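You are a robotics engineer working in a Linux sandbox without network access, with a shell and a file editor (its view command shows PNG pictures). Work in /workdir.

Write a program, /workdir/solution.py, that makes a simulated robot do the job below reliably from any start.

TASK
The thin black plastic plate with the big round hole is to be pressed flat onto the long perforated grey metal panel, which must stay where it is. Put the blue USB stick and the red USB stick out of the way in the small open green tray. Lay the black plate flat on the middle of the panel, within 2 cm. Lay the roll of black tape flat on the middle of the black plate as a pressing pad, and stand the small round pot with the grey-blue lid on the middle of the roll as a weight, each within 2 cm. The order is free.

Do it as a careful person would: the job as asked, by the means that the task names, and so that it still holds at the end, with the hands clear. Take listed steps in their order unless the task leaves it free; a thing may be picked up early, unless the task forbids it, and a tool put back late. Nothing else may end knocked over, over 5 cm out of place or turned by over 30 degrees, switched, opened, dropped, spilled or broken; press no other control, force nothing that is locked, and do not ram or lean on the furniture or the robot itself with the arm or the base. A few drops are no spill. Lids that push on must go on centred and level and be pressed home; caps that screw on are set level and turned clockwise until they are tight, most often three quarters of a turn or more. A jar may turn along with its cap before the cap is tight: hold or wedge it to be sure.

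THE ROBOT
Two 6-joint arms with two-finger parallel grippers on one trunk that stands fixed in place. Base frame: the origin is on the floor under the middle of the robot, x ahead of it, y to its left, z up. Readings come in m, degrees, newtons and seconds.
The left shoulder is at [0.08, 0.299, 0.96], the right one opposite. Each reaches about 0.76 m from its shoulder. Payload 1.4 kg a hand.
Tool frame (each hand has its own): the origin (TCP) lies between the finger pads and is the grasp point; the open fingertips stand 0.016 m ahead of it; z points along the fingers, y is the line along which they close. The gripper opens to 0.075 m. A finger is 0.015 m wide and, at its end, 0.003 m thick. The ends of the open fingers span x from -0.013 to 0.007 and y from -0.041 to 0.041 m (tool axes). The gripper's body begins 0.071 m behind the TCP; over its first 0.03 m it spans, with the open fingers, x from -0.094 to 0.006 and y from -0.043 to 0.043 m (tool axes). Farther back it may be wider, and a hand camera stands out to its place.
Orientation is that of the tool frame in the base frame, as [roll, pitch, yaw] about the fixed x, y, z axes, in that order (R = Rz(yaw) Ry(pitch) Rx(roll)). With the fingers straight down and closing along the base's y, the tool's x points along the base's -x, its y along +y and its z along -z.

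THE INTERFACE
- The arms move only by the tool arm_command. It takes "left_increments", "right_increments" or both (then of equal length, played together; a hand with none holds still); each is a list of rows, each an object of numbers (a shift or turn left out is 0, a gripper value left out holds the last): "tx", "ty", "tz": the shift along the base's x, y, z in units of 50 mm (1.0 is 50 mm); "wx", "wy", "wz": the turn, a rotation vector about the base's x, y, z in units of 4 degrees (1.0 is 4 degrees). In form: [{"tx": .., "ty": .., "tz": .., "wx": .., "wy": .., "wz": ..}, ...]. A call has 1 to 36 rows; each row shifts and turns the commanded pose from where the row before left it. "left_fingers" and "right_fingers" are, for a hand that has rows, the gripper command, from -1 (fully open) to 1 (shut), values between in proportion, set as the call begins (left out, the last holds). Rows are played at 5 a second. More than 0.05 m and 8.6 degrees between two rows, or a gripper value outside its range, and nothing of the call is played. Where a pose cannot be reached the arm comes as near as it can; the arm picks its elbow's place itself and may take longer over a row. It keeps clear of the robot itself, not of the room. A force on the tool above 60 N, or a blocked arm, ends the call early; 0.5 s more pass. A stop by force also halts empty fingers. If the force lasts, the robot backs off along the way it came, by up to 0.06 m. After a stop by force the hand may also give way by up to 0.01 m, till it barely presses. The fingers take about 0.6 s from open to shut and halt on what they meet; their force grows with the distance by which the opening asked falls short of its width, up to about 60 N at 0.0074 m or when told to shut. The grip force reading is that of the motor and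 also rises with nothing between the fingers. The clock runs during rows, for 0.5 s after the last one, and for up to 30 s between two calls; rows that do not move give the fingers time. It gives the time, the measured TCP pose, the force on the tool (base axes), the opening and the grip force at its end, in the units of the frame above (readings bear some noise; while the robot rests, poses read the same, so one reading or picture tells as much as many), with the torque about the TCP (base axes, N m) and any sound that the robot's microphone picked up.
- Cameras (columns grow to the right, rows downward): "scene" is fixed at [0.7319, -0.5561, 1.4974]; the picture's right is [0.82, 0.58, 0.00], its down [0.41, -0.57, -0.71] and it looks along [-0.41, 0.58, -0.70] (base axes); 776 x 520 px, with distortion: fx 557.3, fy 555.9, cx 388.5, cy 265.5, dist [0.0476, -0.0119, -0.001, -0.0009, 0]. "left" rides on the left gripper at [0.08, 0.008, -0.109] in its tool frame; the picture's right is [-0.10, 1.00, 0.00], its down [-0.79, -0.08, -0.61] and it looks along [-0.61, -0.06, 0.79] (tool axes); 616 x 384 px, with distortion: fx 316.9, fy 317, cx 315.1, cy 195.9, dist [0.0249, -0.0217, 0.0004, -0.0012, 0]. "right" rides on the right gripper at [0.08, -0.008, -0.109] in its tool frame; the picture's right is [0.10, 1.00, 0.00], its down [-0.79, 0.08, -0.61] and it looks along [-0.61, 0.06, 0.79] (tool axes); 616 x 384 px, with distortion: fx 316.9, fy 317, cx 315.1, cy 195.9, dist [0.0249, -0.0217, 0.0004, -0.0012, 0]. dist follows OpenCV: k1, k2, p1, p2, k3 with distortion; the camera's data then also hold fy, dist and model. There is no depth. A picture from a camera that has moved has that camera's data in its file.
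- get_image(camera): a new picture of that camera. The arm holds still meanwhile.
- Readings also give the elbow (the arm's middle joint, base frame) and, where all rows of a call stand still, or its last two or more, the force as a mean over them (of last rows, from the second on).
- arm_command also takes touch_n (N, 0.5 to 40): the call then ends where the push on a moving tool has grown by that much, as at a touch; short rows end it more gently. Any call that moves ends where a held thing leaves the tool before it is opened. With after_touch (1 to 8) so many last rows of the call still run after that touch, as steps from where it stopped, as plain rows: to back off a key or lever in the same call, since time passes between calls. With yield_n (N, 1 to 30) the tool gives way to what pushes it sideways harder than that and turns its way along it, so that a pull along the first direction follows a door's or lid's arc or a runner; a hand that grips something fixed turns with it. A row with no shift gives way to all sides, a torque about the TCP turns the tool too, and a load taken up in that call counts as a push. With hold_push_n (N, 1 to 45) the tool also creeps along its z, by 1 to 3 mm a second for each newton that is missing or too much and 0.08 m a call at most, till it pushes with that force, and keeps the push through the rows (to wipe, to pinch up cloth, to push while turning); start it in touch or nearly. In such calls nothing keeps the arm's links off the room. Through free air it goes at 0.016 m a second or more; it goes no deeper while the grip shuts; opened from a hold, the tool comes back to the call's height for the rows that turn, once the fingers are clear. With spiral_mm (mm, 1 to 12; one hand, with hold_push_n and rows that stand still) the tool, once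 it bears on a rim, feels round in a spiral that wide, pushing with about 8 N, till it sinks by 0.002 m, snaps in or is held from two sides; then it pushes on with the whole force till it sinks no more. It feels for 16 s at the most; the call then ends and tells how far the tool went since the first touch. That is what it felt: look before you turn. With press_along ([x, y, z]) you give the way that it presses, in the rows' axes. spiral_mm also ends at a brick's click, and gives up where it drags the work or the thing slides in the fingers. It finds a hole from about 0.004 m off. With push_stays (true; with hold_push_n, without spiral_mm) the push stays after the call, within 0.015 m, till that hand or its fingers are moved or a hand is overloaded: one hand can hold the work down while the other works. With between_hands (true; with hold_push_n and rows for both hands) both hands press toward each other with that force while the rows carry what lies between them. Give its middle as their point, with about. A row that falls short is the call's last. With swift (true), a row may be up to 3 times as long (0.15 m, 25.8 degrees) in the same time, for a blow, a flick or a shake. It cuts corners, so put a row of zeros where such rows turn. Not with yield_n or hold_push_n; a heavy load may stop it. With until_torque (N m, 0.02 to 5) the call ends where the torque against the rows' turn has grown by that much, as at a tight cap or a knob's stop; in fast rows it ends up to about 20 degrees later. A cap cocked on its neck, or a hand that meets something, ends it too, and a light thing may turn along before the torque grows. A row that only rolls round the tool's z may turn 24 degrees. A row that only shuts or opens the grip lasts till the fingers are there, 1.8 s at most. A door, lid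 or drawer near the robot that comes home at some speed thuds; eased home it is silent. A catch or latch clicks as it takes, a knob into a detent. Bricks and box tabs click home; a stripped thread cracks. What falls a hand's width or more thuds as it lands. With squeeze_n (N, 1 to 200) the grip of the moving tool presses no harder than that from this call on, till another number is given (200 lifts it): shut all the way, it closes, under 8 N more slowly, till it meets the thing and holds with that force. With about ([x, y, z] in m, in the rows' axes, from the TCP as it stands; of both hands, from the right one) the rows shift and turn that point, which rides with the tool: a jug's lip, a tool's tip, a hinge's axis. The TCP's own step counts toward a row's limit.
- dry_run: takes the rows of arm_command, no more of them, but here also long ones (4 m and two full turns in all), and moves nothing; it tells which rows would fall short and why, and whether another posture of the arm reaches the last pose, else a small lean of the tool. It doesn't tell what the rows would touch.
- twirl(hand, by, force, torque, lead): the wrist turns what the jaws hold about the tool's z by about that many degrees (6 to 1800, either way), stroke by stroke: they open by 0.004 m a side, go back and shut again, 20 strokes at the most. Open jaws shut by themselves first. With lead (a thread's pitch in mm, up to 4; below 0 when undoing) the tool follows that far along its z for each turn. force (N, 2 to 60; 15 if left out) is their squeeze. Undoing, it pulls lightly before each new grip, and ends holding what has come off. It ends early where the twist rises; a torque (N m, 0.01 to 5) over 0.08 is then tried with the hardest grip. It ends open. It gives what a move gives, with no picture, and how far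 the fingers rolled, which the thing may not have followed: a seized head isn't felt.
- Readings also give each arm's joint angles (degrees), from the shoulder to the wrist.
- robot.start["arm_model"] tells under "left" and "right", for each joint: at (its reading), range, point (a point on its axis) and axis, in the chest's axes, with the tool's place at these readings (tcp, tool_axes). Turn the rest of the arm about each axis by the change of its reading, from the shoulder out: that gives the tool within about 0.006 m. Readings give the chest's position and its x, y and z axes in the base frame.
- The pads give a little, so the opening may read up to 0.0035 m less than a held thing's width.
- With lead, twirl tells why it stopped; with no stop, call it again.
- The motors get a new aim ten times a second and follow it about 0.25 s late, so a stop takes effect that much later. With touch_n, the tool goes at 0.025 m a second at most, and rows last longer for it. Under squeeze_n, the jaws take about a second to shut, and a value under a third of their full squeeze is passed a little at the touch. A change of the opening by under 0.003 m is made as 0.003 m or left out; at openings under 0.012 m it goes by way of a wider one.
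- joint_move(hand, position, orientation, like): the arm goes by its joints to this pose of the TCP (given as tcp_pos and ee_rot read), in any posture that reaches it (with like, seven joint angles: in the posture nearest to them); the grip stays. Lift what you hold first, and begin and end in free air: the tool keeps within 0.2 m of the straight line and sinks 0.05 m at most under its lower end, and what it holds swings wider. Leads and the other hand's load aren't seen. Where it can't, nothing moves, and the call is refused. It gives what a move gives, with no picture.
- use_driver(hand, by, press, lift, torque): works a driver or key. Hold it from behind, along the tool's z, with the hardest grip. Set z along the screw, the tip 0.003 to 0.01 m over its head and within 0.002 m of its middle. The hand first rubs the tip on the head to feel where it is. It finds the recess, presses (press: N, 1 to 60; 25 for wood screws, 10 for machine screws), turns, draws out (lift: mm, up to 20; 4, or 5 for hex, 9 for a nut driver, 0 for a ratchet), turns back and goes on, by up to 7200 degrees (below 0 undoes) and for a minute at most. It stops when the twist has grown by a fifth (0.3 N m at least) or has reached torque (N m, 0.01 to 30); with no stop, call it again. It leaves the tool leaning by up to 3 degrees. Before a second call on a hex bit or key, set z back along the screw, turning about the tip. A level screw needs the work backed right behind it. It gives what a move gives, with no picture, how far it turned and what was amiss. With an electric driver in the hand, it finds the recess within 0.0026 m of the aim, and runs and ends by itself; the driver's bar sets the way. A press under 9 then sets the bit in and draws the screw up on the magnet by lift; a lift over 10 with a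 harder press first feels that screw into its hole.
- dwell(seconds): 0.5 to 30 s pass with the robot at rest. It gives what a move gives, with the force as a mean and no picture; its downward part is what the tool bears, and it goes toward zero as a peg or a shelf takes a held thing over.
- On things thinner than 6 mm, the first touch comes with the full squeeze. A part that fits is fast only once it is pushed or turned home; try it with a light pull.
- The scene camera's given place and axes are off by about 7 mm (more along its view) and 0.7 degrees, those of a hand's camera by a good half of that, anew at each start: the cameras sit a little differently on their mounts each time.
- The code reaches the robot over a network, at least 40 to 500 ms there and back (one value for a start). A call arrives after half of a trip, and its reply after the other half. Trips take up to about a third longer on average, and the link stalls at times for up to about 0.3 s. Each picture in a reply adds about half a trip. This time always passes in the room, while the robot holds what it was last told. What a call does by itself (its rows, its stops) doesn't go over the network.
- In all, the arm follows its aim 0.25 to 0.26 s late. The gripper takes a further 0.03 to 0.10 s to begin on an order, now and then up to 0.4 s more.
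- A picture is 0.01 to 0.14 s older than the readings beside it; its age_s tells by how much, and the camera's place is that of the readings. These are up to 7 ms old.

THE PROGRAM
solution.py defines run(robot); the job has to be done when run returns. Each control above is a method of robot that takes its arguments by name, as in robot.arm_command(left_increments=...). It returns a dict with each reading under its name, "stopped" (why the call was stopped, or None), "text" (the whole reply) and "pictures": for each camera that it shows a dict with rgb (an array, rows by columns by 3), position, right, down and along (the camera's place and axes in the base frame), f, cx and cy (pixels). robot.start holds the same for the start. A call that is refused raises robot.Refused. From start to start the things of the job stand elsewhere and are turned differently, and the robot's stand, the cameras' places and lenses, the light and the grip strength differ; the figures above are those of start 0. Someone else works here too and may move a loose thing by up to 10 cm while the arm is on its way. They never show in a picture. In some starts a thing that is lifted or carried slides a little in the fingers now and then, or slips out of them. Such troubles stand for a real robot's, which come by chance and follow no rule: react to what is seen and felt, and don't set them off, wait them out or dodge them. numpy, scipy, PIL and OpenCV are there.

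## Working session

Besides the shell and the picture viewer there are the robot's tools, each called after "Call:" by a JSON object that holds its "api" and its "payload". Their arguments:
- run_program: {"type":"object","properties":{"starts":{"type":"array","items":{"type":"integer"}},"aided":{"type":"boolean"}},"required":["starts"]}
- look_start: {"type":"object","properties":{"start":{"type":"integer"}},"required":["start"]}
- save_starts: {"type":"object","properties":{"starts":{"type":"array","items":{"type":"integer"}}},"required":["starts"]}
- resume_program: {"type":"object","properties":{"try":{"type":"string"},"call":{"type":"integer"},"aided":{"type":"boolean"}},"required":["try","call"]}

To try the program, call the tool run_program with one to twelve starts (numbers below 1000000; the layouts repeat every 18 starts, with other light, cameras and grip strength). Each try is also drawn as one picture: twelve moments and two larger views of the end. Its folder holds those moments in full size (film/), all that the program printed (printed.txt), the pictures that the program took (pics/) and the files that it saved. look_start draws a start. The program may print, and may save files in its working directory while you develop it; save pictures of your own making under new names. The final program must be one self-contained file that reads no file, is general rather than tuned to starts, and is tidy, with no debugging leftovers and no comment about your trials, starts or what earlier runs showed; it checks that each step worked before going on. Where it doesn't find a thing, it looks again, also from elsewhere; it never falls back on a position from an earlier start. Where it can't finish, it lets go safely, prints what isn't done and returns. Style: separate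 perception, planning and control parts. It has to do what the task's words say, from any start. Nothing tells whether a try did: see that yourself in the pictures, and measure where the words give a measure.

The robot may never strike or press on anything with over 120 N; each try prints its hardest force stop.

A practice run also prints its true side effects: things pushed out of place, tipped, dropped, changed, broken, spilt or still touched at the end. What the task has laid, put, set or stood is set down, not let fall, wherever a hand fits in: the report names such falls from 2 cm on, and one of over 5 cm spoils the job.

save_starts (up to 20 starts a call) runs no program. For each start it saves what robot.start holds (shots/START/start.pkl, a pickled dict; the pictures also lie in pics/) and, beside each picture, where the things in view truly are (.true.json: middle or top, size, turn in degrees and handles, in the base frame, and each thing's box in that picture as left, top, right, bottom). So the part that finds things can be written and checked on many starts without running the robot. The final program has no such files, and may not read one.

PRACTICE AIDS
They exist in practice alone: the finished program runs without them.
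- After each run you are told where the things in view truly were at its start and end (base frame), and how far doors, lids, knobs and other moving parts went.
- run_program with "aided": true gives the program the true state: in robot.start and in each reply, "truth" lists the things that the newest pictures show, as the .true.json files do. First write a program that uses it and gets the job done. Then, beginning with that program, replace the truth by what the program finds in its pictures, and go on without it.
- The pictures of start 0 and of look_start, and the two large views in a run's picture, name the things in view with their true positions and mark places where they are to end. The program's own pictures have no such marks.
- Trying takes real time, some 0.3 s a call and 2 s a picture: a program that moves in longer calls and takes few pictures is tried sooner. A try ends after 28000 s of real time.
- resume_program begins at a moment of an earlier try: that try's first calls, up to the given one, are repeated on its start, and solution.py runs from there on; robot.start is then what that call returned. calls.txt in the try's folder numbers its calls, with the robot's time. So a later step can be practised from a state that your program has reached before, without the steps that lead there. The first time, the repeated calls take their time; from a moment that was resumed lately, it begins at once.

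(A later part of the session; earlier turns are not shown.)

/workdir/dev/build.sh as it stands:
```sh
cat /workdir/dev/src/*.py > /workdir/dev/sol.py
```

```bash
cd /workdir/dev; sh build.sh; wc -l sol.py src/*.py; cat src/80_job.py
```

```text
  1683 sol.py
   124 src/10_head.py
    52 src/20_models.py
    89 src/25_kinds.py
   220 src/30_view.py
   185 src/35_find.py
   152 src/50_calib.py
   357 src/60_plan.py
   162 src/70_control.py
   342 src/80_job.py
  3366 total


# ======================================================================================
# The job
# ======================================================================================

class Job:
    """Calibrates the arms, then moves one thing after another, looking before and after each move."""
    WORK_AREA, TABLE_HEIGHTS = (0.45, 0.05), (0.68, 0.72, 0.76)
    SIGHTINGS = 6
    MAX_ATTEMPTS = 7
    SQUEEZE = 20

    def __init__(self, robot):
        self.robot = robot
        self.arms = [Arm(robot, "left"), Arm(robot, "right")]
        self.panel_finder = PanelFinder()
        self.bench = self.spotter = self.scene = None

    def run(self):
        self.bench = Bench(self.find_panel())
        self.spotter = Spotter(self.bench)
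        self.survey([view for arm in self.arms for view in self.calibrate(arm)])
        attempts, reviewed = Counter(), False
        while True:
            pending = [kind for kind in self.bench.unplaced() if attempts[kind] < self.MAX_ATTEMPTS
                       and (kind in STICKS or self.bench.base_ready(kind))]
            if reviewed and not pending:
                return
            reviewed = not pending
            attempts.update(pending[:1])
            try:
                self.work_on(pending[0]) if pending else self.review()
            except Trouble as trouble:
                print(f"A step failed: {trouble}.")
                self.recover()

    # ---- Sharing the space ----

    def park(self, arm):
        if np.linalg.norm(arm.tool.p - arm.rest.p) > 30 * MM:
            arm.travel(arm.rest)

    def make_room_for(self, arm):
        for other in self.arms:
            if other is not arm:
                self.park(other)

    def tour(self, arm, tools):
        """Takes a hand to one pose after another, leaving out those that it cannot get to."""
        for tool in tools:
            self.make_room_for(arm)
            try:
                arm.travel(tool)
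            except Trouble:
                continue
            yield tool

    def arms_by_distance(self, point):
        return sorted(self.arms, key=lambda arm: np.linalg.norm(point - arm.model.points[1]))

    # ---- Looking ----

    def scene_view(self):
        view = View.of(self.robot.get_image(camera="scene")["pictures"]["scene"])
        return view if self.scene is None else replace(self.scene, rgb=view.rgb)

    def first_views(self):
        """Uncalibrated views of the work area, from more and more places."""
        yield View.of(self.robot.start["pictures"]["scene"])
        for arm in self.arms:
            yield arm.view_of(self.robot.start["pictures"][arm.side], arm.joints, arm.opening)
        for arm in self.arms:
            self.park(arm)
        yield self.scene_view()
        for arm in self.arms:
            places = np.array([(0.36, 0.1, 0.97), (0.42, 0.0, 0.97), (0.36, 0.25, 0.97)]) * np.sign(arm.rest.p)
            for _ in self.tour(arm, [Pose(place, tool_axes(pitch=10 * DEG)) for place in places]):
                yield arm.view()

    def find_panel(self):
        for view in self.first_views():
            _, panel = self.panel_finder.search(view, self.WORK_AREA, self.TABLE_HEIGHTS)
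            if self.panel_finder.sight(view, panel, rough=False):
                return panel
        raise Trouble("the panel was not found")

    def calibrate(self, arm):
        """Fits an arm's model to pictures of the panel from several postures; returns those views."""
        model, panel, shots = arm.model, self.bench.panel, []
        viewpoints = Planner(self.bench, model).varied_viewpoints(panel.p, (0.36, 0.3, 0.24), 2 * self.SIGHTINGS)
        for _ in self.tour(arm, viewpoints):
            shots.append(arm.snapshot())
            sighting = self.panel_finder.sight(arm.view_of(*shots[-1]), panel, rough=len(model.sightings) < 3)
            if sighting:
                model.add_sighting(arm.joints, sighting)
                model.fit()
            if len(model.sightings) == self.SIGHTINGS:
                break
        if len(model.sightings) < 3:
            raise Trouble(f"the {arm.side} camera did not see the panel well enough")
        views = [arm.view_of(*shot) for shot in shots]
        model.fingertips = find_fingertips(views, model.expected_fingertips())
        model.fit()
        arm.table_colour = np.median([table_colour(view, panel) for view in views], axis=0)
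        return [arm.view_of(*shot) for shot in shots]

    def survey(self, views):
        """Looks for all things in the views at hand and in one of the scene camera."""
        scene = self.scene_view()
        sighting = self.panel_finder.sight(scene, self.bench.panel, rough=True)
        scene = scene.seen_from(sighting.camera) if sighting else scene
        self.scene = replace(scene, table=table_colour(scene, self.bench.panel))
        for kind, view in product((TRAY, *STACK, *STICKS), [self.scene, *views]):
            if kind not in self.bench.poses and (pose := self.spotter.search(view, kind)):
                self.bench.record(kind, pose)

    def views_of(self, point, distances, count):
        """Fresh views of a place, by the nearer arm if it can look there."""
        for arm in self.arms_by_distance(point):
            tools = Planner(self.bench, arm.model).varied_viewpoints(point, distances, count)
            for _ in self.tour(arm, tools):
                yield arm.view()
            if tools:
                return

    def views_all_round(self):
        """Fresh views of the whole work top."""
        for arm in self.arms:
            self.park(arm)
        yield self.scene_view()
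        for x, y in product((0.0, 0.1, -0.1), (0.3, -0.3, 0.0, 0.45, -0.45)):
            yield from self.views_of(self.bench.panel.p + [x, y, 0], (0.36, 0.3), 1)

    def spot(self, view, kind):
        """Looks for a thing in a view, first where it is believed to be; returns whether it showed."""
        pose = kind in self.bench.poses and self.spotter.confirm(view, kind) or self.spotter.search(view, kind)
        if pose:
            self.bench.record(kind, pose)
        return bool(pose)

    def locate(self, kind):
        """Finds a thing by looking from one place after another, first round where it was last."""
        if kind in self.bench.poses:
            if any(self.spot(view, kind) for view in self.views_of(self.bench.poses[kind].p, (0.3, 0.24), 3)):
                return
            del self.bench.poses[kind]
        if not any(self.spot(view, kind) for view in self.views_all_round()):
            raise Trouble(f"the {kind.name} was not found")

    def check(self, view, *kinds):
        """Measures things anew in a view, and from elsewhere if it doesn't show them."""
        for kind in kinds:
            if not self.spot(view, kind) and not self.spotter.shows_in_tray(view, kind):
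                self.locate(kind)

    def check_panel(self, view):
        score, panel = self.panel_finder.refine(view, self.bench.panel, np.arange(-3, 4) * DEG, [0.0], 30 * MM)
        if score > 0.3:
            self.bench.panel = panel

    def review(self):
        """Looks at the finished stack and into the tray once more."""
        for view in self.views_of(self.bench.panel.p, (0.26, 0.3), 1):
            self.check_panel(view)
            self.check(view, PLATE, POT)
        for view in self.views_of(self.bench.poses[TRAY].p, (0.22, 0.26), 1):
            self.check(view, TRAY, *STICKS)

    # ---- Picking up ----

    def choose_grasp(self, kind):
        for arm in self.arms_by_distance(self.bench.poses[kind].p):
            grasp, _ = Planner(self.bench, arm.model).grasp(kind)
            if grasp:
                return arm, grasp
        raise Trouble(f"no hand can bring the {kind.name} to its place")

    def hover_over(self, kind):
        """Brings a hand over a thing till its camera shows that it lies as planned; returns arm and grasp."""
        for _ in range(4):
            arm, grasp = self.choose_grasp(kind)
            planned = self.bench.poses[kind]
            self.make_room_for(arm)
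            arm.travel(lookout(planned @ grasp.tool))
            arm.set_opening(grasp.hold.width + grasp.hold.slack)
            if not self.spot(arm.view(), kind):
                self.locate(kind)
            elif self.bench.lies_as(kind, planned, 10 * MM):
                return arm, grasp
        raise Trouble(f"the {kind.name} was not where it had been seen")

    def lower_fingers(self, arm, grasp):
        """Brings the open fingers down beside a thing, feeling for its support if the thing is thin."""
        pose = self.bench.poses[grasp.kind]
        tool = pose @ grasp.tool
        arm.settle(tool.raised(grasp.kind.height + 5 * MM))
        if grasp.hold.tip_height > 4 * MM:
            return not arm.lower(tool)
        if not arm.lower(tool, 12 * MM) or arm.tip_height > pose.p[2] + 5.5 * MM:
            return False
        support_error = arm.tip_height - pose.p[2]
        arm.lift(tool.p[2] + support_error - arm.tool.p[2])
        return True

    def pick_up(self, kind):
        """Grips a thing and returns the arm that holds it."""
        arm, grasp = self.hover_over(kind)
        seen = self.bench.poses[kind]
        tool = seen @ grasp.tool
        arm.move(tool.raised(CLEARANCE))
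        arm.lower(tool.raised(kind.height + 10 * MM))
        if not self.spot(arm.view(), kind) or not self.bench.lies_as(kind, seen, 8 * MM):
            raise Trouble(f"the {kind.name} is no longer under the hand")
        if not self.lower_fingers(arm, grasp):
            self.bench.snags.append(tool)
            raise Trouble(f"the fingers did not come down beside the {kind.name}")
        arm.grip(self.SQUEEZE)
        if not arm.holds(grasp.hold.width):
            raise Trouble(f"the fingers missed the {kind.name}")
        arm.held = grasp
        return arm

    # ---- Setting down ----

    def carry(self, arm, goal, tool):
        """Brings the held thing over a goal, just clear of what is on its way; returns the tool's pose there."""
        kind, start = arm.held.kind, arm.load
        height = self.bench.carry_height(kind, start, goal)
        arm.lift(height - start.p[2])
        over = tool.raised(height - goal.p[2])
        arm.move(over)
        if not arm.holds(arm.held.hold.width):
            raise Trouble(f"the {kind.name} slipped from the fingers")
        return over

    def choose_release(self, arm):
        kind = arm.held.kind
        _, goal, tool = Planner(self.bench, arm.model).release(arm.held, self.bench.goals(kind))
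        if goal is None:
            raise Trouble(f"the {arm.side} hand cannot set the {kind.name} down")
        return goal, tool

    def look_at_base(self, arm):
        """Carries the held thing to where the camera shows what it is to rest on, and measures that anew."""
        kind = arm.held.kind
        goal, tool = self.choose_release(arm)
        sideways = tool.R[:, 1] * [1, 1, 0]
        offset = sideways * np.sign(sideways @ (arm.rest.p - goal.p)) * (0.0 if kind in STICKS else 85 * MM)
        self.carry(arm, goal.shifted(offset), tool.shifted(offset))
        base = self.bench.bases(kind)[-1]
        if not self.spot(arm.view(), base):
            self.spot(self.scene_view(), base)

    def let_go(self, arm):
        """Opens the fingers, their tips clear of the support, and takes the hand up to look."""
        grasp = arm.held
        arm.lift(1.5 * MM - grasp.hold.tip_height)
        self.bench.record(grasp.kind, self.bench.resting(grasp.kind, arm.load))
        arm.held = None
        arm.set_opening(grasp.hold.width + grasp.hold.release_slack)
        arm.move(arm.tool.raised(5 * MM), arm.tool.raised(CLEARANCE), lookout(arm.tool))

    def put_down(self, arm):
        """Sets the held thing down at its goal; returns how far above the expected height it came to rest."""
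        kind = arm.held.kind
        for _ in range(3):
            if kind is not PLATE and self.bench.base_ready(kind):
                self.look_at_base(arm)
            goal, tool = self.choose_release(arm)
            arm.settle(self.carry(arm, goal, short_of(tool)))
            borne = arm.lower(short_of(tool), goal.p[2] - self.bench.table + 12 * MM)
            miss = arm.tool.p[2] - tool.p[2]
            if borne and miss < 12 * MM:
                self.let_go(arm)
                return miss
            self.bench.snags.append(tool)
        raise Trouble(f"the {kind.name} did not come to rest where it was to go")

    def work_on(self, wanted):
        """Makes one move towards bringing a thing to its place, and looks at the outcome."""
        for kind in (TRAY, wanted) if wanted in STICKS else (wanted,):
            if kind not in self.bench.poses:
                self.locate(kind)
        if self.bench.is_placed(wanted):
            return
        kind = self.bench.first_to_move(wanted)
        arm = self.pick_up(kind)
        miss = self.put_down(arm)
        view = arm.view()
        if kind is PLATE:
            self.check_panel(view)
        elif kind is not POT or miss < -TAPE.height / 2:
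            self.check(view, self.bench.bases(kind)[-1])
        self.check(view, kind)
        print(f"The {kind.name} is {'in its place' if self.bench.is_placed(kind) else 'not yet in its place'}.")

    # ---- When something has gone wrong ----

    def put_back(self, arm):
        """Sets the held thing down where it was taken, or failing that, where it is."""
        origin = self.bench.poses[arm.held.kind]
        with suppress(Trouble):
            self.carry(arm, origin, origin @ arm.held.tool)
        arm.lower(arm.tool.raised(self.bench.table - arm.load.p[2]), 10 * MM)
        self.let_go(arm)

    def withdraw(self, arm):
        """Takes a hand that is near the table up from it, its fingers loose."""
        if arm.held:
            self.bench.record(arm.held.kind, self.bench.resting(arm.held.kind, arm.load))
            arm.held = None
        low = arm.tool.raised(self.bench.table + 10 * MM - arm.tip_height)
        if arm.tool.p[2] < lookout(low).p[2] - 20 * MM:
            arm.set_opening(min(arm.opening + 10 * MM, FULL_OPENING))
            arm.move(arm.tool.raised(max(low.p[2] + CLEARANCE - arm.tool.p[2], 0.0)), lookout(low))

    def recover(self):
        """Leaves both hands empty and well above the table."""
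        for arm in self.arms:
            if arm.held and arm.holds(arm.held.hold.width):
                with suppress(Trouble):
                    self.put_back(arm)
            with suppress(Trouble):
                self.withdraw(arm)

    def finish(self):
        """Takes the hands clear and says what is left undone."""
        for arm in self.arms:
            with suppress(Trouble):
                self.park(arm)
        undone = self.bench.unplaced() if self.bench else STICKS + STACK
        print("Not in place: " + ", ".join(kind.name for kind in undone) if undone else "The job is done.")


def run(robot):
    job = Job(robot)
    try:
        job.run()
    except Trouble as trouble:
        print(f"Giving up: {trouble}.")
    job.finish()
```

```bash
cd /workdir/dev; cat src/60_plan.py
```

```text
# ======================================================================================
# Planning
# ======================================================================================

CLEARANCE = 50 * MM
CARRY_GAP = 12 * MM
MAX_PITCH = 35 * DEG
LENGTHWISE, CROSSWISE, ANY_YAW = (0, np.pi), (np.pi / 2, -np.pi / 2), tuple(np.arange(36) * 10 * DEG)


def excess(value, start, scale):
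    """A cost that is nil up to `start` and reaches 1 one `scale` beyond it."""
    return np.maximum((value - start) / scale, 0.0) ** 2


def short_of(tool):
    """Where to aim so that pitched fingers, which creep forward as the wrist takes up a push, end at a pose."""
    return tool.shifted(tool.R[:, 2] * [-5 * MM, -5 * MM, 0.0])


def lookout(tool):
    """The pose, drawn back along the fingers, from which the camera shows what a tool pose would take."""
    return tool.shifted(tool.R[:, 2] / tool.R[2, 2] * 80 * MM)


class Bench:
    """What is known of the work top, and what follows from that for the job."""
    TOLERANCE, TOLERANCE_WHEN_COVERED = 11 * MM, 14 * MM
    FINGERS_ON_STICK = MM * rectangle(14, 30, (-5, 0))
    PANEL_ENDS = MM * np.array([(-125, 30, 0), (125, 30, 0)])
    DETOUR_COST = 40.0

    def __init__(self, panel):
        self.panel = panel
        self.table = panel.p[2] - PANEL_THICKNESS
        self.poses = {}
        self.origins = {}
        self.snags = []

    def record(self, kind, pose):
        """Notes where a thing is; what has been placed on it goes along."""
        if kind in self.poses:
            for rider in [other for other in self.poses if kind in self.bases(other) and self.is_placed(other)]:
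                self.poses[rider] = self.poses[rider].shifted(pose.p - self.poses[kind].p)
        self.poses[kind] = pose
        self.origins.setdefault(kind, pose)

    @staticmethod
    def bases(kind):
        """The loose things that lie under a thing when it is in its place, from the lowest up."""
        return (TRAY,) if kind in STICKS else STACK[:STACK.index(kind)] if kind in STACK else ()

    def carriers(self, kind):
        """The loose things on which a thing may be found."""
        return (PLATE, TRAY) if kind in STICKS else self.bases(kind)

    def outside(self, kind, points):
        return kind.footprint.outside(self.poses[kind].to_local(points))

    def support(self, kind, place):
        """The height at which a thing would rest at this place."""
        heights = [self.panel.p[2] if PANEL_SHAPE.outside(self.panel.to_local(place)) < 0 else self.table]
        heights += [self.poses[carrier].p[2] + carrier.deck for carrier in self.carriers(kind)
                    if carrier in self.poses and self.outside(carrier, place) < 0]
        return max(heights)

    def resting(self, kind, pose):
        """A pose brought level onto the thing's support."""
        return Pose.level([*pose.p[:2], self.support(kind, pose.p)], pose.yaw if kind.symmetry else 0.0)

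    def lies_as(self, kind, pose, tolerance):
        """Whether no part of a thing is farther than the tolerance from where a pose would have it."""
        return np.abs(self.poses[kind].to_world(kind.corners) - pose.to_world(kind.corners)).max() < tolerance

    def seat(self, kind):
        """The middle of the surface on which a thing belongs."""
        if kind is PLATE:
            return self.panel @ Pose.level(PANEL_MIDDLE)
        base = self.bases(kind)[-1]
        return self.poses[base].raised(base.deck)

    def base_ready(self, kind):
        if kind is PLATE:
            return True
        return TRAY in self.poses if kind in STICKS else self.is_placed(self.bases(kind)[-1])

    def is_placed(self, kind):
        if kind not in self.poses or not self.base_ready(kind):
            return False
        if kind in STICKS:
            return self.outside(TRAY, self.poses[kind].p) < -4 * MM
        tolerance = self.TOLERANCE_WHEN_COVERED if self.riders(kind, self.poses[kind]) else self.TOLERANCE
        return self.poses[kind].distance_to(self.seat(kind)) < tolerance

    def riders(self, kind, pose):
        """The later things of the stack that overlap a thing at this pose."""
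        return [other for other in STACK if kind in self.bases(other) and other in self.poses
                and kind.footprint.outside(pose.to_local(self.poses[other].p)) < other.radius - 3 * MM]

    def unplaced(self):
        return [kind for kind in STICKS + STACK if not self.is_placed(kind)]

    def first_to_move(self, kind):
        """The topmost thing that keeps a thing from going to its place, or else that thing."""
        in_the_way = self.riders(kind, self.poses[kind]) + self.riders(kind, self.seat(kind))
        return max(in_the_way, key=STACK.index, default=kind)

    def gap(self, points, ignored):
        """How far points keep clear of all loose things but one."""
        return min((kind.gaps(pose.to_local(points)).min() for kind, pose in self.poses.items()
                    if kind is not ignored), default=1.0)

    def goals(self, kind):
        """Poses, each with a cost, at which to set a thing down: its place, or aside to be taken anew."""
        if not self.base_ready(kind):
            return self.places_aside(kind)
        if kind in STICKS:
            goals = [goal for yaw in ANY_YAW for goal in self.tray_goals(kind, yaw)]
        else:
            goals = [(excess(turn_between(yaw, 0.0, np.pi), 0.0, 15 * DEG) if kind is PLATE else 0.0,
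                      self.seat(kind) @ Pose.level([0, 0, 0], yaw)) for yaw in ANY_YAW]
        is_aside = np.linalg.norm(self.panel.to_world(self.PANEL_ENDS) - self.poses[kind].p, axis=1).min() < 25 * MM
        return goals if is_aside else goals + self.places_aside(kind)

    def places_aside(self, kind):
        places = (self.origins[kind].p, *self.panel.to_world(self.PANEL_ENDS))
        return [(self.DETOUR_COST + excess(-self.gap(pose.to_world(kind.corners), kind), -20 * MM, 3 * MM), pose)
                for pose in (Pose.level(place, yaw) for place in places for yaw in ANY_YAW[::2])
                if pose.distance_to(self.poses[kind]) > 25 * MM]

    def tray_goals(self, stick, yaw):
        """The roomiest place in each half of the tray for a stick at this yaw, and for the fingers on it.

        The first stick leaves as much room for the second, opposite it.
        """
        other, = (kind for kind in STICKS if kind is not stick)
        seat, axes = self.seat(stick), rotation(UP * yaw)
        places = MM * at_height(np.array(list(product(range(-33, 34, 3), range(-21, 22, 3)))), 0.0)
        edge = np.linspace(stick.footprint.outline, np.roll(stick.footprint.outline, 1, axis=0), 5).reshape(-1, 2)
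        points = places[:, None] + at_height(np.vstack([edge, self.FINGERS_ON_STICK]), 0.0) @ axes.T
        to_wall = (-TRAY.footprint.outside(points) - TRAY.wall).min(1)
        if self.is_placed(other):
            to_other = self.outside(other, seat.to_world(points)).min(1)
        else:
            to_other = other.footprint.outside((points + places[:, None]) @ axes).min(1)
        costs = excess(-to_wall, -10 * MM, 2 * MM) + excess(-to_other, -4 * MM, 2.5 * MM)
        costs += excess(np.linalg.norm(places, axis=1), 0.0, 0.1)
        best = [np.where(side * places @ axes[:, 1] > 0, costs, np.inf).argmin() for side in (-1, 1)]
        return [(costs[index], seat @ Pose(places[index], axes)) for index in best]

    def carry_height(self, kind, start, goal):
        """The height at which a thing's underside clears what lies near its way."""
        way = np.linspace(start.p, goal.p, 20)
        tops = [pose.p[2] + other.height for other, pose in self.poses.items()
                if other is not kind and self.outside(other, way).min() < kind.radius + 30 * MM]
        return max([self.panel.p[2] + PLATE.height, goal.p[2]] + tops) + CARRY_GAP


@dataclass(frozen=True, eq=False)
class Hold:
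    """A way to take a thing: the point between the pads and the hand's yaws, in the thing's frame.

    The fingers come down wider than the thing by `slack`, to `tip_height` above its support, and
    let go by `release_slack`. A pitch of `easy_pitch` costs 1. With `tilts` the thing need not stay level.
    """
    point: np.ndarray
    yaws: tuple
    width: float
    slack: float
    release_slack: float
    tip_height: float
    easy_pitch: float
    tilts: bool = False
    cost: float = 0.0

    def tool(self, yaw, pitch, roll):
        """The tool's pose in the thing's frame."""
        axes = tool_axes(yaw, pitch, roll)
        height = self.tip_height - (hand_points(self.width) @ axes[2]).min()
        tip, heel = PAD_MIDLINE @ axes.T
        contact = tip + (heel - tip) * max((self.point[2] - height - tip[2]) / (heel - tip)[2], 0.1)
        return Pose(np.r_[(self.point - contact)[:2], height], axes)


STICK_HOLD = Hold(MM * np.array([-5, 0, 5]), LENGTHWISE, width=17.5 * MM, slack=16 * MM, release_slack=8 * MM,
                  tip_height=1.8 * MM, easy_pitch=40 * DEG, tilts=True)
STICK_END_HOLD = replace(STICK_HOLD, point=UP * 5 * MM, yaws=CROSSWISE, width=58 * MM, tilts=False, cost=12)
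PLATE_HOLD = Hold(MM * np.array([57.4, 2.3, 2]), CROSSWISE, width=20.5 * MM, slack=18 * MM, release_slack=11 * MM,
                  tip_height=0.0, easy_pitch=15 * DEG)
HOLDS = {
    RED_STICK: (STICK_HOLD, STICK_END_HOLD),
    BLUE_STICK: (STICK_HOLD, STICK_END_HOLD),
    PLATE: (PLATE_HOLD,
            replace(PLATE_HOLD, point=MM * np.array([30.3, 30.2, 2]), yaws=LENGTHWISE, width=22 * MM, cost=6),
            replace(PLATE_HOLD, point=MM * np.array([30.3, -27.8, 2]), yaws=LENGTHWISE, width=26.5 * MM, cost=6)),
    TAPE: (Hold(UP * 13 * MM, ANY_YAW, width=62 * MM, slack=13 * MM, release_slack=13 * MM,
                tip_height=5 * MM, easy_pitch=60 * DEG),),
    POT: (Hold(UP * 24 * MM, ANY_YAW, width=45 * MM, slack=24 * MM, release_slack=24 * MM,
               tip_height=7 * MM, easy_pitch=60 * DEG),),
}


@dataclass(frozen=True, eq=False)
class Grasp:
    """A hold with the hand's yaw, pitch and roll chosen."""
    kind: Kind
    hold: Hold
    yaw: float
    pitch: float
    roll: float

    @cached_property
    def tool(self):
        return self.hold.tool(self.yaw, self.pitch, self.roll)

    def set_downs(self):
        """The tool's poses, in the resting thing's frame, in which it may be let go, each with a cost."""
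        if not self.hold.tilts:
            return [(0.0, self.tool)]
        return [(excess(np.hypot(change, 0.6 * roll), 0.0, 8 * DEG), self.hold.tool(self.yaw, self.pitch + change, roll))
                for change in np.array([-10, 0, 10]) * DEG for roll in np.array([-20, -10, 0, 10, 20]) * DEG
                if -DEG < self.pitch + change < MAX_PITCH + DEG]


def joint_path(model, joints, targets, stride):
    """Joint vectors along straight lines through the targets, or None if one is out of reach."""
    path, start = [], model.true(joints).tool
    for target in targets:
        step = start.step_to(target)
        count = int(np.ceil(max(np.linalg.norm(step[:3]) / stride, np.linalg.norm(step[3:]) / (5 * DEG), 1)))
        for k in range(1, count + 1):
            joints = model.solve(start.stepped(step * k / count), joints, 0.5 * DEG)
            if joints is None:
                return None
            path.append(joints)
        start = target
    return path


def swing_path(joints, goal):
    """Joint vectors straight from one posture to another, for where the tool can't keep to a line."""
    count = int(np.ceil(np.abs(goal - joints).sum() / (5 * DEG)))
    return list(np.linspace(joints, goal, count + 1)[1:])


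def eased(path):
    """A path without its start, with its first and last steps divided if it is long, to begin and end gently."""
    if len(path) < 4:
        return path[1:]
    return [path[0] + (path[1] - path[0]) / 3, *path[1:-1],
            *(path[-2] + (path[-1] - path[-2]) * share for share in (0.55, 0.88, 1.0))]


class Planner:
    """Chooses for one arm how to take a thing, how to set it down, and from where to look.

    Only the space between the robot and the things of the job is taken to be free of tall clutter,
    so the hand should stick out beyond it as little as it can.
    """
    GRID, GRID_HALF = 5 * MM, 1.2
    CLUTTER_HEIGHT = 0.26
    MAX_STRETCH = 0.515
    JOINT_MARGIN = 2 * DEG
    MAX_COST = 100.0
    SNAG_SIZE = np.repeat([40 * MM, 40 * DEG], 3)

    def __init__(self, bench, model):
        self.bench, self.model = bench, model
        shapes = [bench.panel.to_world(PANEL_SHAPE.corners)]
        shapes += [pose.to_world(kind.corners) for kind, pose in bench.poses.items()]
        lanes = [(hull(np.vstack([shape, shape * [0, 1, 1], shape * [0, 0, 1]])), 1) for shape in shapes]
        beyond = (drawing(lanes, self.GRID_HALF, self.GRID) < 0.5).astype(np.uint8)
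        self.overhang = cv2.distanceTransform(beyond, cv2.DIST_L2, 5) * self.GRID

    def cost(self, tool, opening, ignored=None):
        """How unwelcome a pose of the hand is: for reach, clutter, things nearby and earlier snags."""
        stretch, roll, motor = self.model.wrist(tool)
        if stretch > self.MAX_STRETCH or roll > self.model.limits[5, 1]:
            return np.inf
        points = np.vstack([tool.to_world(hand_points(opening)), motor])
        low = points[points[:, 2] < self.bench.table + self.CLUTTER_HEIGHT]
        columns, rows = np.round((low[:, :2] + self.GRID_HALF) / self.GRID).astype(int).T
        snags = [np.linalg.norm(tool.step_to(snag) / self.SNAG_SIZE) for snag in self.bench.snags]
        return (excess(stretch, 0.45, 25 * MM) + excess(roll, 30 * DEG, 80 * DEG)
                + sum(excess(-distance, -1.0, 0.2) for distance in snags)
                + excess(self.overhang[rows, columns].max(initial=0.0), 10 * MM, 30 * MM)
                + excess(-self.bench.gap(points, ignored), -10 * MM, 4 * MM))

    def reachable(self, tool):
        """Whether the hand can get to a pose, straight above it, and to its lookout."""
        joints = None
        for pose in (tool, tool.raised(CLEARANCE), lookout(tool)):
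            joints = self.model.solve(pose, joints, self.JOINT_MARGIN)
            if joints is None:
                return False
        return True

    def release(self, grasp, goals):
        """The best way within reach to set a held thing down: cost, goal and tool pose; the cost is inf if none."""
        opening, options = grasp.hold.width + grasp.hold.release_slack, []
        for (tool_cost, tool), (goal_cost, goal) in product(grasp.set_downs(), goals):
            options.append((tool_cost + goal_cost, goal, tool))
        best = (self.MAX_COST, None, None)
        for cost, goal, tool in sorted(options, key=lambda option: option[0]):
            if cost >= best[0]:
                break
            cost += self.cost(goal @ tool, opening, grasp.kind)
            if cost < best[0] and self.reachable(goal @ tool):
                best = (cost, goal, goal @ tool)
        return best if best[1] else (np.inf, None, None)

    def grasp(self, kind):
        """The best grasp for bringing a thing to where it has to go, and its cost; (None, inf) if none."""
        pose, goals = self.bench.poses[kind], self.bench.goals(kind)
        options = []
        for hold in HOLDS[kind]:
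            rolls = np.array([-10, 0, 10] if hold.tilts else [0]) * DEG
            for yaw, pitch, roll in product(hold.yaws, np.linspace(0.0, MAX_PITCH, 8), rolls):
                grasp = Grasp(kind, hold, yaw, pitch, roll)
                options.append((hold.cost + excess(pitch, 0.0, hold.easy_pitch) + excess(abs(roll), 0.0, 3.2 * DEG)
                                + self.cost(pose @ grasp.tool, hold.width + hold.slack, kind), grasp))
        best, lowest, tried = None, np.inf, set()
        for cost, grasp in sorted(options, key=lambda option: option[0]):
            if cost >= min(lowest, self.MAX_COST):
                break
            family = (grasp.hold, grasp.pitch, grasp.yaw if kind.symmetry else 0.0)
            if family in tried or not self.reachable(pose @ grasp.tool):
                continue
            tried.add(family)
            cost += self.release(grasp, goals)[0]
            if cost < lowest:
                best, lowest = grasp, cost
        return best, lowest

    def viewpoints(self, point, distances):
        """Tool poses within reach, with their joints, that show a point above the fingers; best first."""
        sight = np.array([-0.36, 0.0, 0.933])
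        towards = point - self.model.points[0]
        options = []
        for distance, turn, pitch, roll in product(distances, (0, -35, 35, -70, 70), (0, 12, 24), (0, -15, 15)):
            axes = tool_axes(np.arctan2(towards[1], towards[0]) + turn * DEG, pitch * DEG, roll * DEG)
            tool = Pose(point - axes @ (sight * distance + self.model.given_mount.p), axes)
            if tool.p[2] > self.bench.table + 0.11 and self.cost(tool, FULL_OPENING) < 4:
                joints = self.model.solve(tool, margin=2 * self.JOINT_MARGIN)
                if joints is not None:
                    options.append((tool, joints))
        return options

    def varied_viewpoints(self, point, distances, count):
        """Viewpoints whose postures differ from one another as much as they can."""
        options = self.viewpoints(point, distances)
        chosen = options[:1]
        while 0 < len(chosen) < min(count, len(options)):
            chosen.append(max(options, key=lambda option: min(np.linalg.norm(option[1] - joints) for _, joints in chosen)))
        return [tool for tool, _ in chosen]
```

```bash
cd /workdir/dev; cat src/70_control.py; cat debug.py; cat dev.sh
```

```text
# ======================================================================================
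# Control
# ======================================================================================

class Trouble(Exception):
    """A step did not work out; the message says what was noticed."""


class Arm:
    """Moves one hand in the calibrated frame, works its fingers and takes its pictures."""
    ROW_KEYS = ("tx", "ty", "tz", "wx", "wy", "wz")
    ROW_UNITS = np.repeat([50 * MM, 4 * DEG], 3)
    MAX_ROWS = 34
    STILL = np.zeros(6)
    # Friction keeps each joint short of its command by an angle that grows with its load's lever.
    FRICTION = np.array([0.11, 0.0, 0.22, 0.16, 0.17, 0.17]) * DEG
    FRICTION_PER_METRE = np.array([0.0, 1.65, 0.0, 0.0, 0.0, 0.0]) * DEG
    LEAST_REVERSAL = np.array([0.12, 0.1, 0.35, 0.35, 0.3, 0.5]) * DEG

    def __init__(self, robot, side):
        self.robot, self.side = robot, side
        self.model = ArmModel(robot.start, side)
        self.rest = Pose(np.array([0.3, 0.33 if side == "left" else -0.33, 1.0]), tool_axes())
        self.directions = np.ones(6)
        self.sent = self.STILL
        self.table_colour = None
        self.held = None
        self.note(robot.start)

    def note(self, reading):
        self.joints = self.model.joints_of(reading)
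        self.opening = reading[f"{self.side}_opening"]

    @property
    def tool(self):
        return self.model.true(self.joints).tool

    @property
    def load(self):
        """The pose of the held thing."""
        return self.tool @ self.held.tool.inverse()

    @property
    def tip_height(self):
        return self.tool.to_world(hand_points(self.opening))[:, 2].min()

    # ---- Moving ----

    def send(self, steps, fingers=None, **options):
        options[f"{self.side}_increments"] = [dict(zip(self.ROW_KEYS, (step / self.ROW_UNITS).tolist()))
                                              for step in steps]
        if fingers is not None:
            options[f"{self.side}_fingers"] = float(fingers)
        try:
            reading = self.robot.arm_command(**options)
        except self.robot.Refused as refusal:
            raise Trouble(f"the {self.side} arm refused a move: {refusal}") from refusal
        self.note(reading)
        self.sent = self.sent + sum(steps)
        if reading["stopped"]:
            raise Trouble(f"the {self.side} arm was stopped: {reading['stopped']}")

    def aim_for(self, joints):
        """The pose to command so that the joints, turning as they last did, come to rest at these angles."""
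        friction = self.FRICTION + self.FRICTION_PER_METRE * np.abs(self.model.nominal(joints).levers())
        return self.model.nominal(joints + self.directions * friction).tool

    def play(self, path):
        """Plays joint vectors as rows, leaving out reversals that are too small to be made reliably."""
        reached, steps = self.joints, []
        aim = self.aim_for(reached)
        for joints in eased([reached, *path]):
            reverses = (joints - reached) * self.directions < -self.LEAST_REVERSAL
            self.directions = np.where(reverses, -self.directions, self.directions)
            reached = np.where((joints - reached) * self.directions > 0, joints, reached)
            previous, aim = aim, self.aim_for(reached)
            steps.append(previous.step_to(aim))
        for first in range(0, len(steps), self.MAX_ROWS):
            self.send(steps[first:first + self.MAX_ROWS] + [self.STILL])

    def move(self, *targets, stride=15 * MM):
        """Moves along straight lines."""
        path = joint_path(self.model, self.joints, targets, stride)
        if path is None:
            raise Trouble(f"the {self.side} arm cannot reach a pose")
        self.play(path)

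    def travel(self, target):
        """Moves well above the table to a pose, along a line if it can and else by the joints."""
        path = joint_path(self.model, self.joints, [target], 30 * MM)
        if path is None:
            goal = self.model.solve(target)
            if goal is None:
                raise Trouble(f"the {self.side} arm cannot reach a pose")
            path = swing_path(self.joints, goal)
        self.play(path)

    def settle(self, target, tolerance=2 * MM):
        """Moves to a pose in free air, and corrects what friction leaves of the way."""
        for _ in range(4):
            miss = self.tool.step_to(target)
            if np.linalg.norm(miss[:3]) < tolerance and np.linalg.norm(miss[3:]) < 1.5 * DEG:
                return
            self.move(target)

    def lift(self, height):
        """Raises the hand by a little, making sure that it has truly risen."""
        target = self.tool.raised(height)
        for _ in range(8):
            if target.p[2] - self.tool.p[2] < max(0.6 * MM, 0.2 * height):
                return
            self.move(target)

    def lower(self, target, depth=0.0):
        """Comes straight down to a pose and, gently, by up to `depth` beyond; returns whether something bore it.

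        That shows in the soft arm staying where it is while its command sinks, which is then taken back.
        """
        trail, ordered, follows = [], 0.0, True
        while (height := self.tool.p[2] - target.p[2]) + depth > 2 * MM:
            trail.append((height, ordered, self.sent, self.directions))
            _, ordered_then, sent, directions = next(mark for mark in trail if mark[0] - height < 1.7 * MM)
            if ordered - ordered_then > (8 * MM if depth and height < 12 * MM else 14 * MM):
                self.directions = directions
                self.send([(sent - self.sent) / 2] * 2)
                return True
            feeling = depth > 0 and height < 9 * MM
            step = 3 * MM if feeling else np.clip(height - (6 * MM if depth else 0.0), 3 * MM, 10 * MM)
            self.move(target.raised(height - step) if follows and not feeling else self.tool.raised(-step),
                      stride=6 * MM)
            ordered += step
            follows = self.tool.p[2] - target.p[2] < height - step / 2
        return False

    # ---- Gripping ----

    def set_opening(self, opening):
        if abs(opening - self.opening) > 2 * MM:
            self.send([self.STILL] * 3, fingers=np.clip(1 - 2 * opening / FULL_OPENING, -1, 1))

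    def grip(self, squeeze):
        self.send([self.STILL] * 7, fingers=1.0, squeeze_n=squeeze)

    def holds(self, width):
        return -5 * MM < self.opening - width < 4 * MM

    # ---- Looking ----

    def snapshot(self):
        return self.robot.get_image(camera=self.side)["pictures"][self.side], self.joints, self.opening

    def view_of(self, picture, joints, opening):
        tool = self.model.true(joints).tool
        view = replace(View.of(picture), pose=tool @ self.model.mount(), table=self.table_colour)
        return view.without_hand(tool, opening)

    def view(self):
        """A new picture, with the hand and what it holds masked out."""
        view = self.view_of(*self.snapshot())
        return view.without([self.load.to_world(self.held.kind.corners)]) if self.held else view

# ---------------- development logging ----------------
import time as _time, pickle as _pickle
np.set_printoptions(precision=1,suppress=True,linewidth=200)
_S=dict(robot=None,job=None,truth={},n=0,clock=0,views=[])
_NAMES={'black fan cover':'plate','keyboard backing plate':'panel','insulating tape':'tape','thermal paste pot':'pot','green sorting tray':'tray','paste pot lid':'lid'}
_print=print
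def print(*a): _print(*a,file=_LOG,flush=True); _print(*a)
def _log(*a): _print(f"[{_S['n']:3d} {_S['clock']:5.0f}s]",*a,file=_LOG,flush=True)
def _take(r):
    if 'clock' in r: _S['clock']=r['clock']
    for t in r.get('truth',[]) or []:
        if 'centre' in t: _S['truth'].setdefault('all',[]); 
    for name,key in {'usb stick':'stick','green sorting tray':'green tray','black fan cover':'black plate','insulating tape':'tape roll','thermal paste pot':'pot','keyboard backing plate':'panel'}.items():
        T=[Pose.level(t['centre'],t.get('yaw',0)*DEG) for t in r.get('truth',[]) or [] if t['name']==name and 'centre' in t]
        if T: _S['seen'][key]=T
    if r.get('truth'): _S['last_truth']=[t for t in r['truth'] if 'centre' in t]
class _Proxy:
    def __init__(s,r): s._r=r; s.start=r.start; s.Refused=r.Refused; _take(r.start)
    def __getattr__(s,k):
        f=getattr(s._r,k)
        def g(**kw):
            r=f(**kw); _S['n']+=1; _take(r); _S['last']=r
            if k=='arm_command':
                extra=[l for l in r['text'].split('\n') if any(w in l.lower() for w in ('sound','short','heard','thud','click'))]
                if extra or r['stopped']: _log('   TEXT',r['stopped'],extra)
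            return r
        return g
def _wrap(cls,name,after=None,before=None):
    f=getattr(cls,name)
    def g(self,*a,**k):
        if before: before(self,*a,**k)
        r=f(self,*a,**k)
        if after: after(self,r,*a,**k)
        return r
    setattr(cls,name,g)
def _p(pose): return f"({pose.p[0]*1000:.1f},{pose.p[1]*1000:.1f},{pose.p[2]*1000:.1f} {pose.yaw/DEG:.0f})"
def _true(kind):
    T=_S.get('last_truth'); b=_S['job'].bench
    if not T or 'panel0' not in _S: return None
    name={'red USB stick':'usb stick','blue USB stick':'usb stick','green tray':'green sorting tray','black plate':'black fan cover','tape roll':'insulating tape','pot':'thermal paste pot'}[kind.name]
    return [(_S['to_mine']@Pose.level(t['centre'],t.get('yaw',0)*DEG),t.get('tilt',0)) for t in T if t['name']==name]
def _grounded(self,r,finder,kind,found):
    T=_true(kind); e=''
    if T:
        t,tilt=min(T,key=lambda t:t[0].distance_to(r.pose)); e=f"err {(r.pose.p-t.p)[:2]*1000} yaw {turn_between(r.pose.yaw,t.yaw,kind.symmetry)/DEG:.0f} tilt {tilt}"
    if r.score>0.4 or _S.get('confirm'): _log(f"    {'confirm' if _S.get('confirm') else 'search'} {kind.name} {_p(r.pose)} col {r.colour:.2f} edge {r.edges:.2f} vis {r.visible:.2f}",e)
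_wrap(Spotter,'grounded',_grounded)
_wrap(Spotter,'confirm',lambda *a:_S.update(confirm=False),lambda *a:_S.update(confirm=True))
def _panel(self,r):
    _log('panel',_p(r))
    for t in self.robot.start.get('truth',[]):
        if t['name']=='keyboard backing plate' and 'centre' in t:
            _S['panel0']=Pose.level([*t['centre'][:2],t['foot_top_z'][1]],t['yaw']*DEG); _S['to_mine']=r@_S['panel0'].inverse(); _log('true panel',_p(_S['panel0'])); break
_wrap(Job,'find_panel',_panel)
_wrap(PanelFinder,'sight',lambda s,r,v,p,rough: r is None and _log('    no sighting'))
_wrap(PanelFinder,'refine',lambda s,r,v,f,t,ri,sp: len(ri)==1 and _log(f'    panel score {r[0]:.2f}',_p(r[1])))
_wrap(Job,'calibrate',lambda s,r,arm:_log('calibrated',arm.side,len(r),'misfit',np.linalg.norm(arm.model.misfits(arm.model.errors),axis=1),'tips',arm.model.fingertips is not None and (arm.model.fingertips-arm.model.expected_fingertips()).ravel(),'off',arm.model.errors[:6]/DEG,arm.model.errors[12:18]*1000,arm.table_colour))
_wrap(Job,'choose_grasp',lambda s,r,k:_log('GRASP',k.name,r[0].side,f"yaw {(r[1].yaw+s.bench.poses[k].yaw)/DEG:.0f} pitch {r[1].pitch/DEG:.0f} roll {r[1].roll/DEG:.0f} w {r[1].hold.width*1000:.0f}",_p(s.bench.poses[k])))
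_wrap(Job,'choose_release',lambda s,r,arm:_log('  release',_p(r[0]),f"pitch {np.arcsin(-r[1].R[2,0])/DEG:.0f} roll {np.arcsin(r[1].R[2,1])/DEG:.0f} gap {1000*s.bench.gap(r[0].to_world(arm.held.kind.corners),arm.held.kind):.0f}"))
_wrap(Arm,'lower',lambda s,r,t,d=0:(d or r) and _log('  touch',r,'miss',(s.tool.p-t.p)*1000,_S['last'].get(s.side+'_ft_force')))
_wrap(Arm,'grip',lambda s,r,q:_log(f'  grip {s.opening*1000:.1f}',_S['last'].get(s.side+'_grip_force'),f"tip z {1000*(s.tool.to_world(hand_points(s.opening))[:,2].min()-_S['job'].bench.table):.1f}"))
_wrap(Job,'locate',None,lambda s,k:_log('LOCATE',k.name))
_wrap(Job,'review',None,lambda s:_log('REVIEW'))
_wrap(Job,'let_go',None,lambda s,arm:_log(f'  let go, opening {arm.opening*1000:.1f}'))
_wrap(Job,'__init__',lambda s,r,robot:_S.update(job=s))
def _keep(s,r):
    _S['views'].append((_S['n'],s.side,replace(r,rgb=None,free=np.packbits(r.free>0.5)),dict(_S['job'].bench.poses) if _S['job'].bench else {},_S['job'].bench and _S['job'].bench.panel))
_wrap(Arm,'view',_keep)
_wrap(Arm,'lift',lambda s,r,h:0.0006<h<0.005 and _log(f'  lift {h*1000:.1f}',(s.tool.p-_S['l0'][0])*1000,'calls',_S['n']-_S['l0'][1]),lambda s,h:_S.update(l0=(s.tool.p,_S['n'])))
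_S['ctl']=[]
_wrap(Arm,'send',lambda s,r,steps,*a,**k:_S['ctl'].append((_S['n'],s.side,np.array(steps),s.joints,s.tool.p,s.directions,s.opening,_S['last'][s.side+'_ft_force'])))
def _result():
    R=[]
    for a,b in ((PLATE,None),(TAPE,PLATE),(POT,TAPE)):
        try:
            A=_S['seen'][a.name][0]; B=_S['seen'][b.name if b else 'panel'][0]
            R.append(f"{a.name} {(A.p-B.p)*1000}"+('' if b else f" mark {1000*np.linalg.norm((A.p-B.to_world([-.009,-.006,0]))[:2]):.0f}"))
        except KeyError: R.append(f'{a.name} ?')
    try: R.append('sticks '+' '.join(str(_S['seen']['green tray'][0].to_local(p.p)*1000) for p in _S['seen']['stick'])+f" panel moved {1000*_S['seen']['panel'][0].distance_to(_S['panel0']):.0f}")
    except KeyError: pass
    _log('RESULT',' | '.join(R))
_S['seen']={}
_run=run
def run(robot):
    global _LOG
    _LOG=open('log.txt','w'); t=_time.process_time()
    try: _run(_Proxy(robot))
    finally:
        _pickle.dump(_S['ctl'],open('ctl.pkl','wb'))
        _result()
        _log(f'cpu {_time.process_time()-t:.0f}s')
        _pickle.dump([(n,side,(v.lens,v.distortion,v.pose.p,v.pose.R,v.free,v.table),{k.name:(p.p,p.R) for k,p in P.items()},pan and (pan.p,pan.R)) for n,side,v,P,pan in _S['views']],open('views.pkl','wb'))
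sh /workdir/dev/build.sh; cat /workdir/dev/sol.py /workdir/dev/debug.py > /workdir/solution.py; python3 -c "import sys; sys.path.insert(0,'/workdir'); import solution"
```

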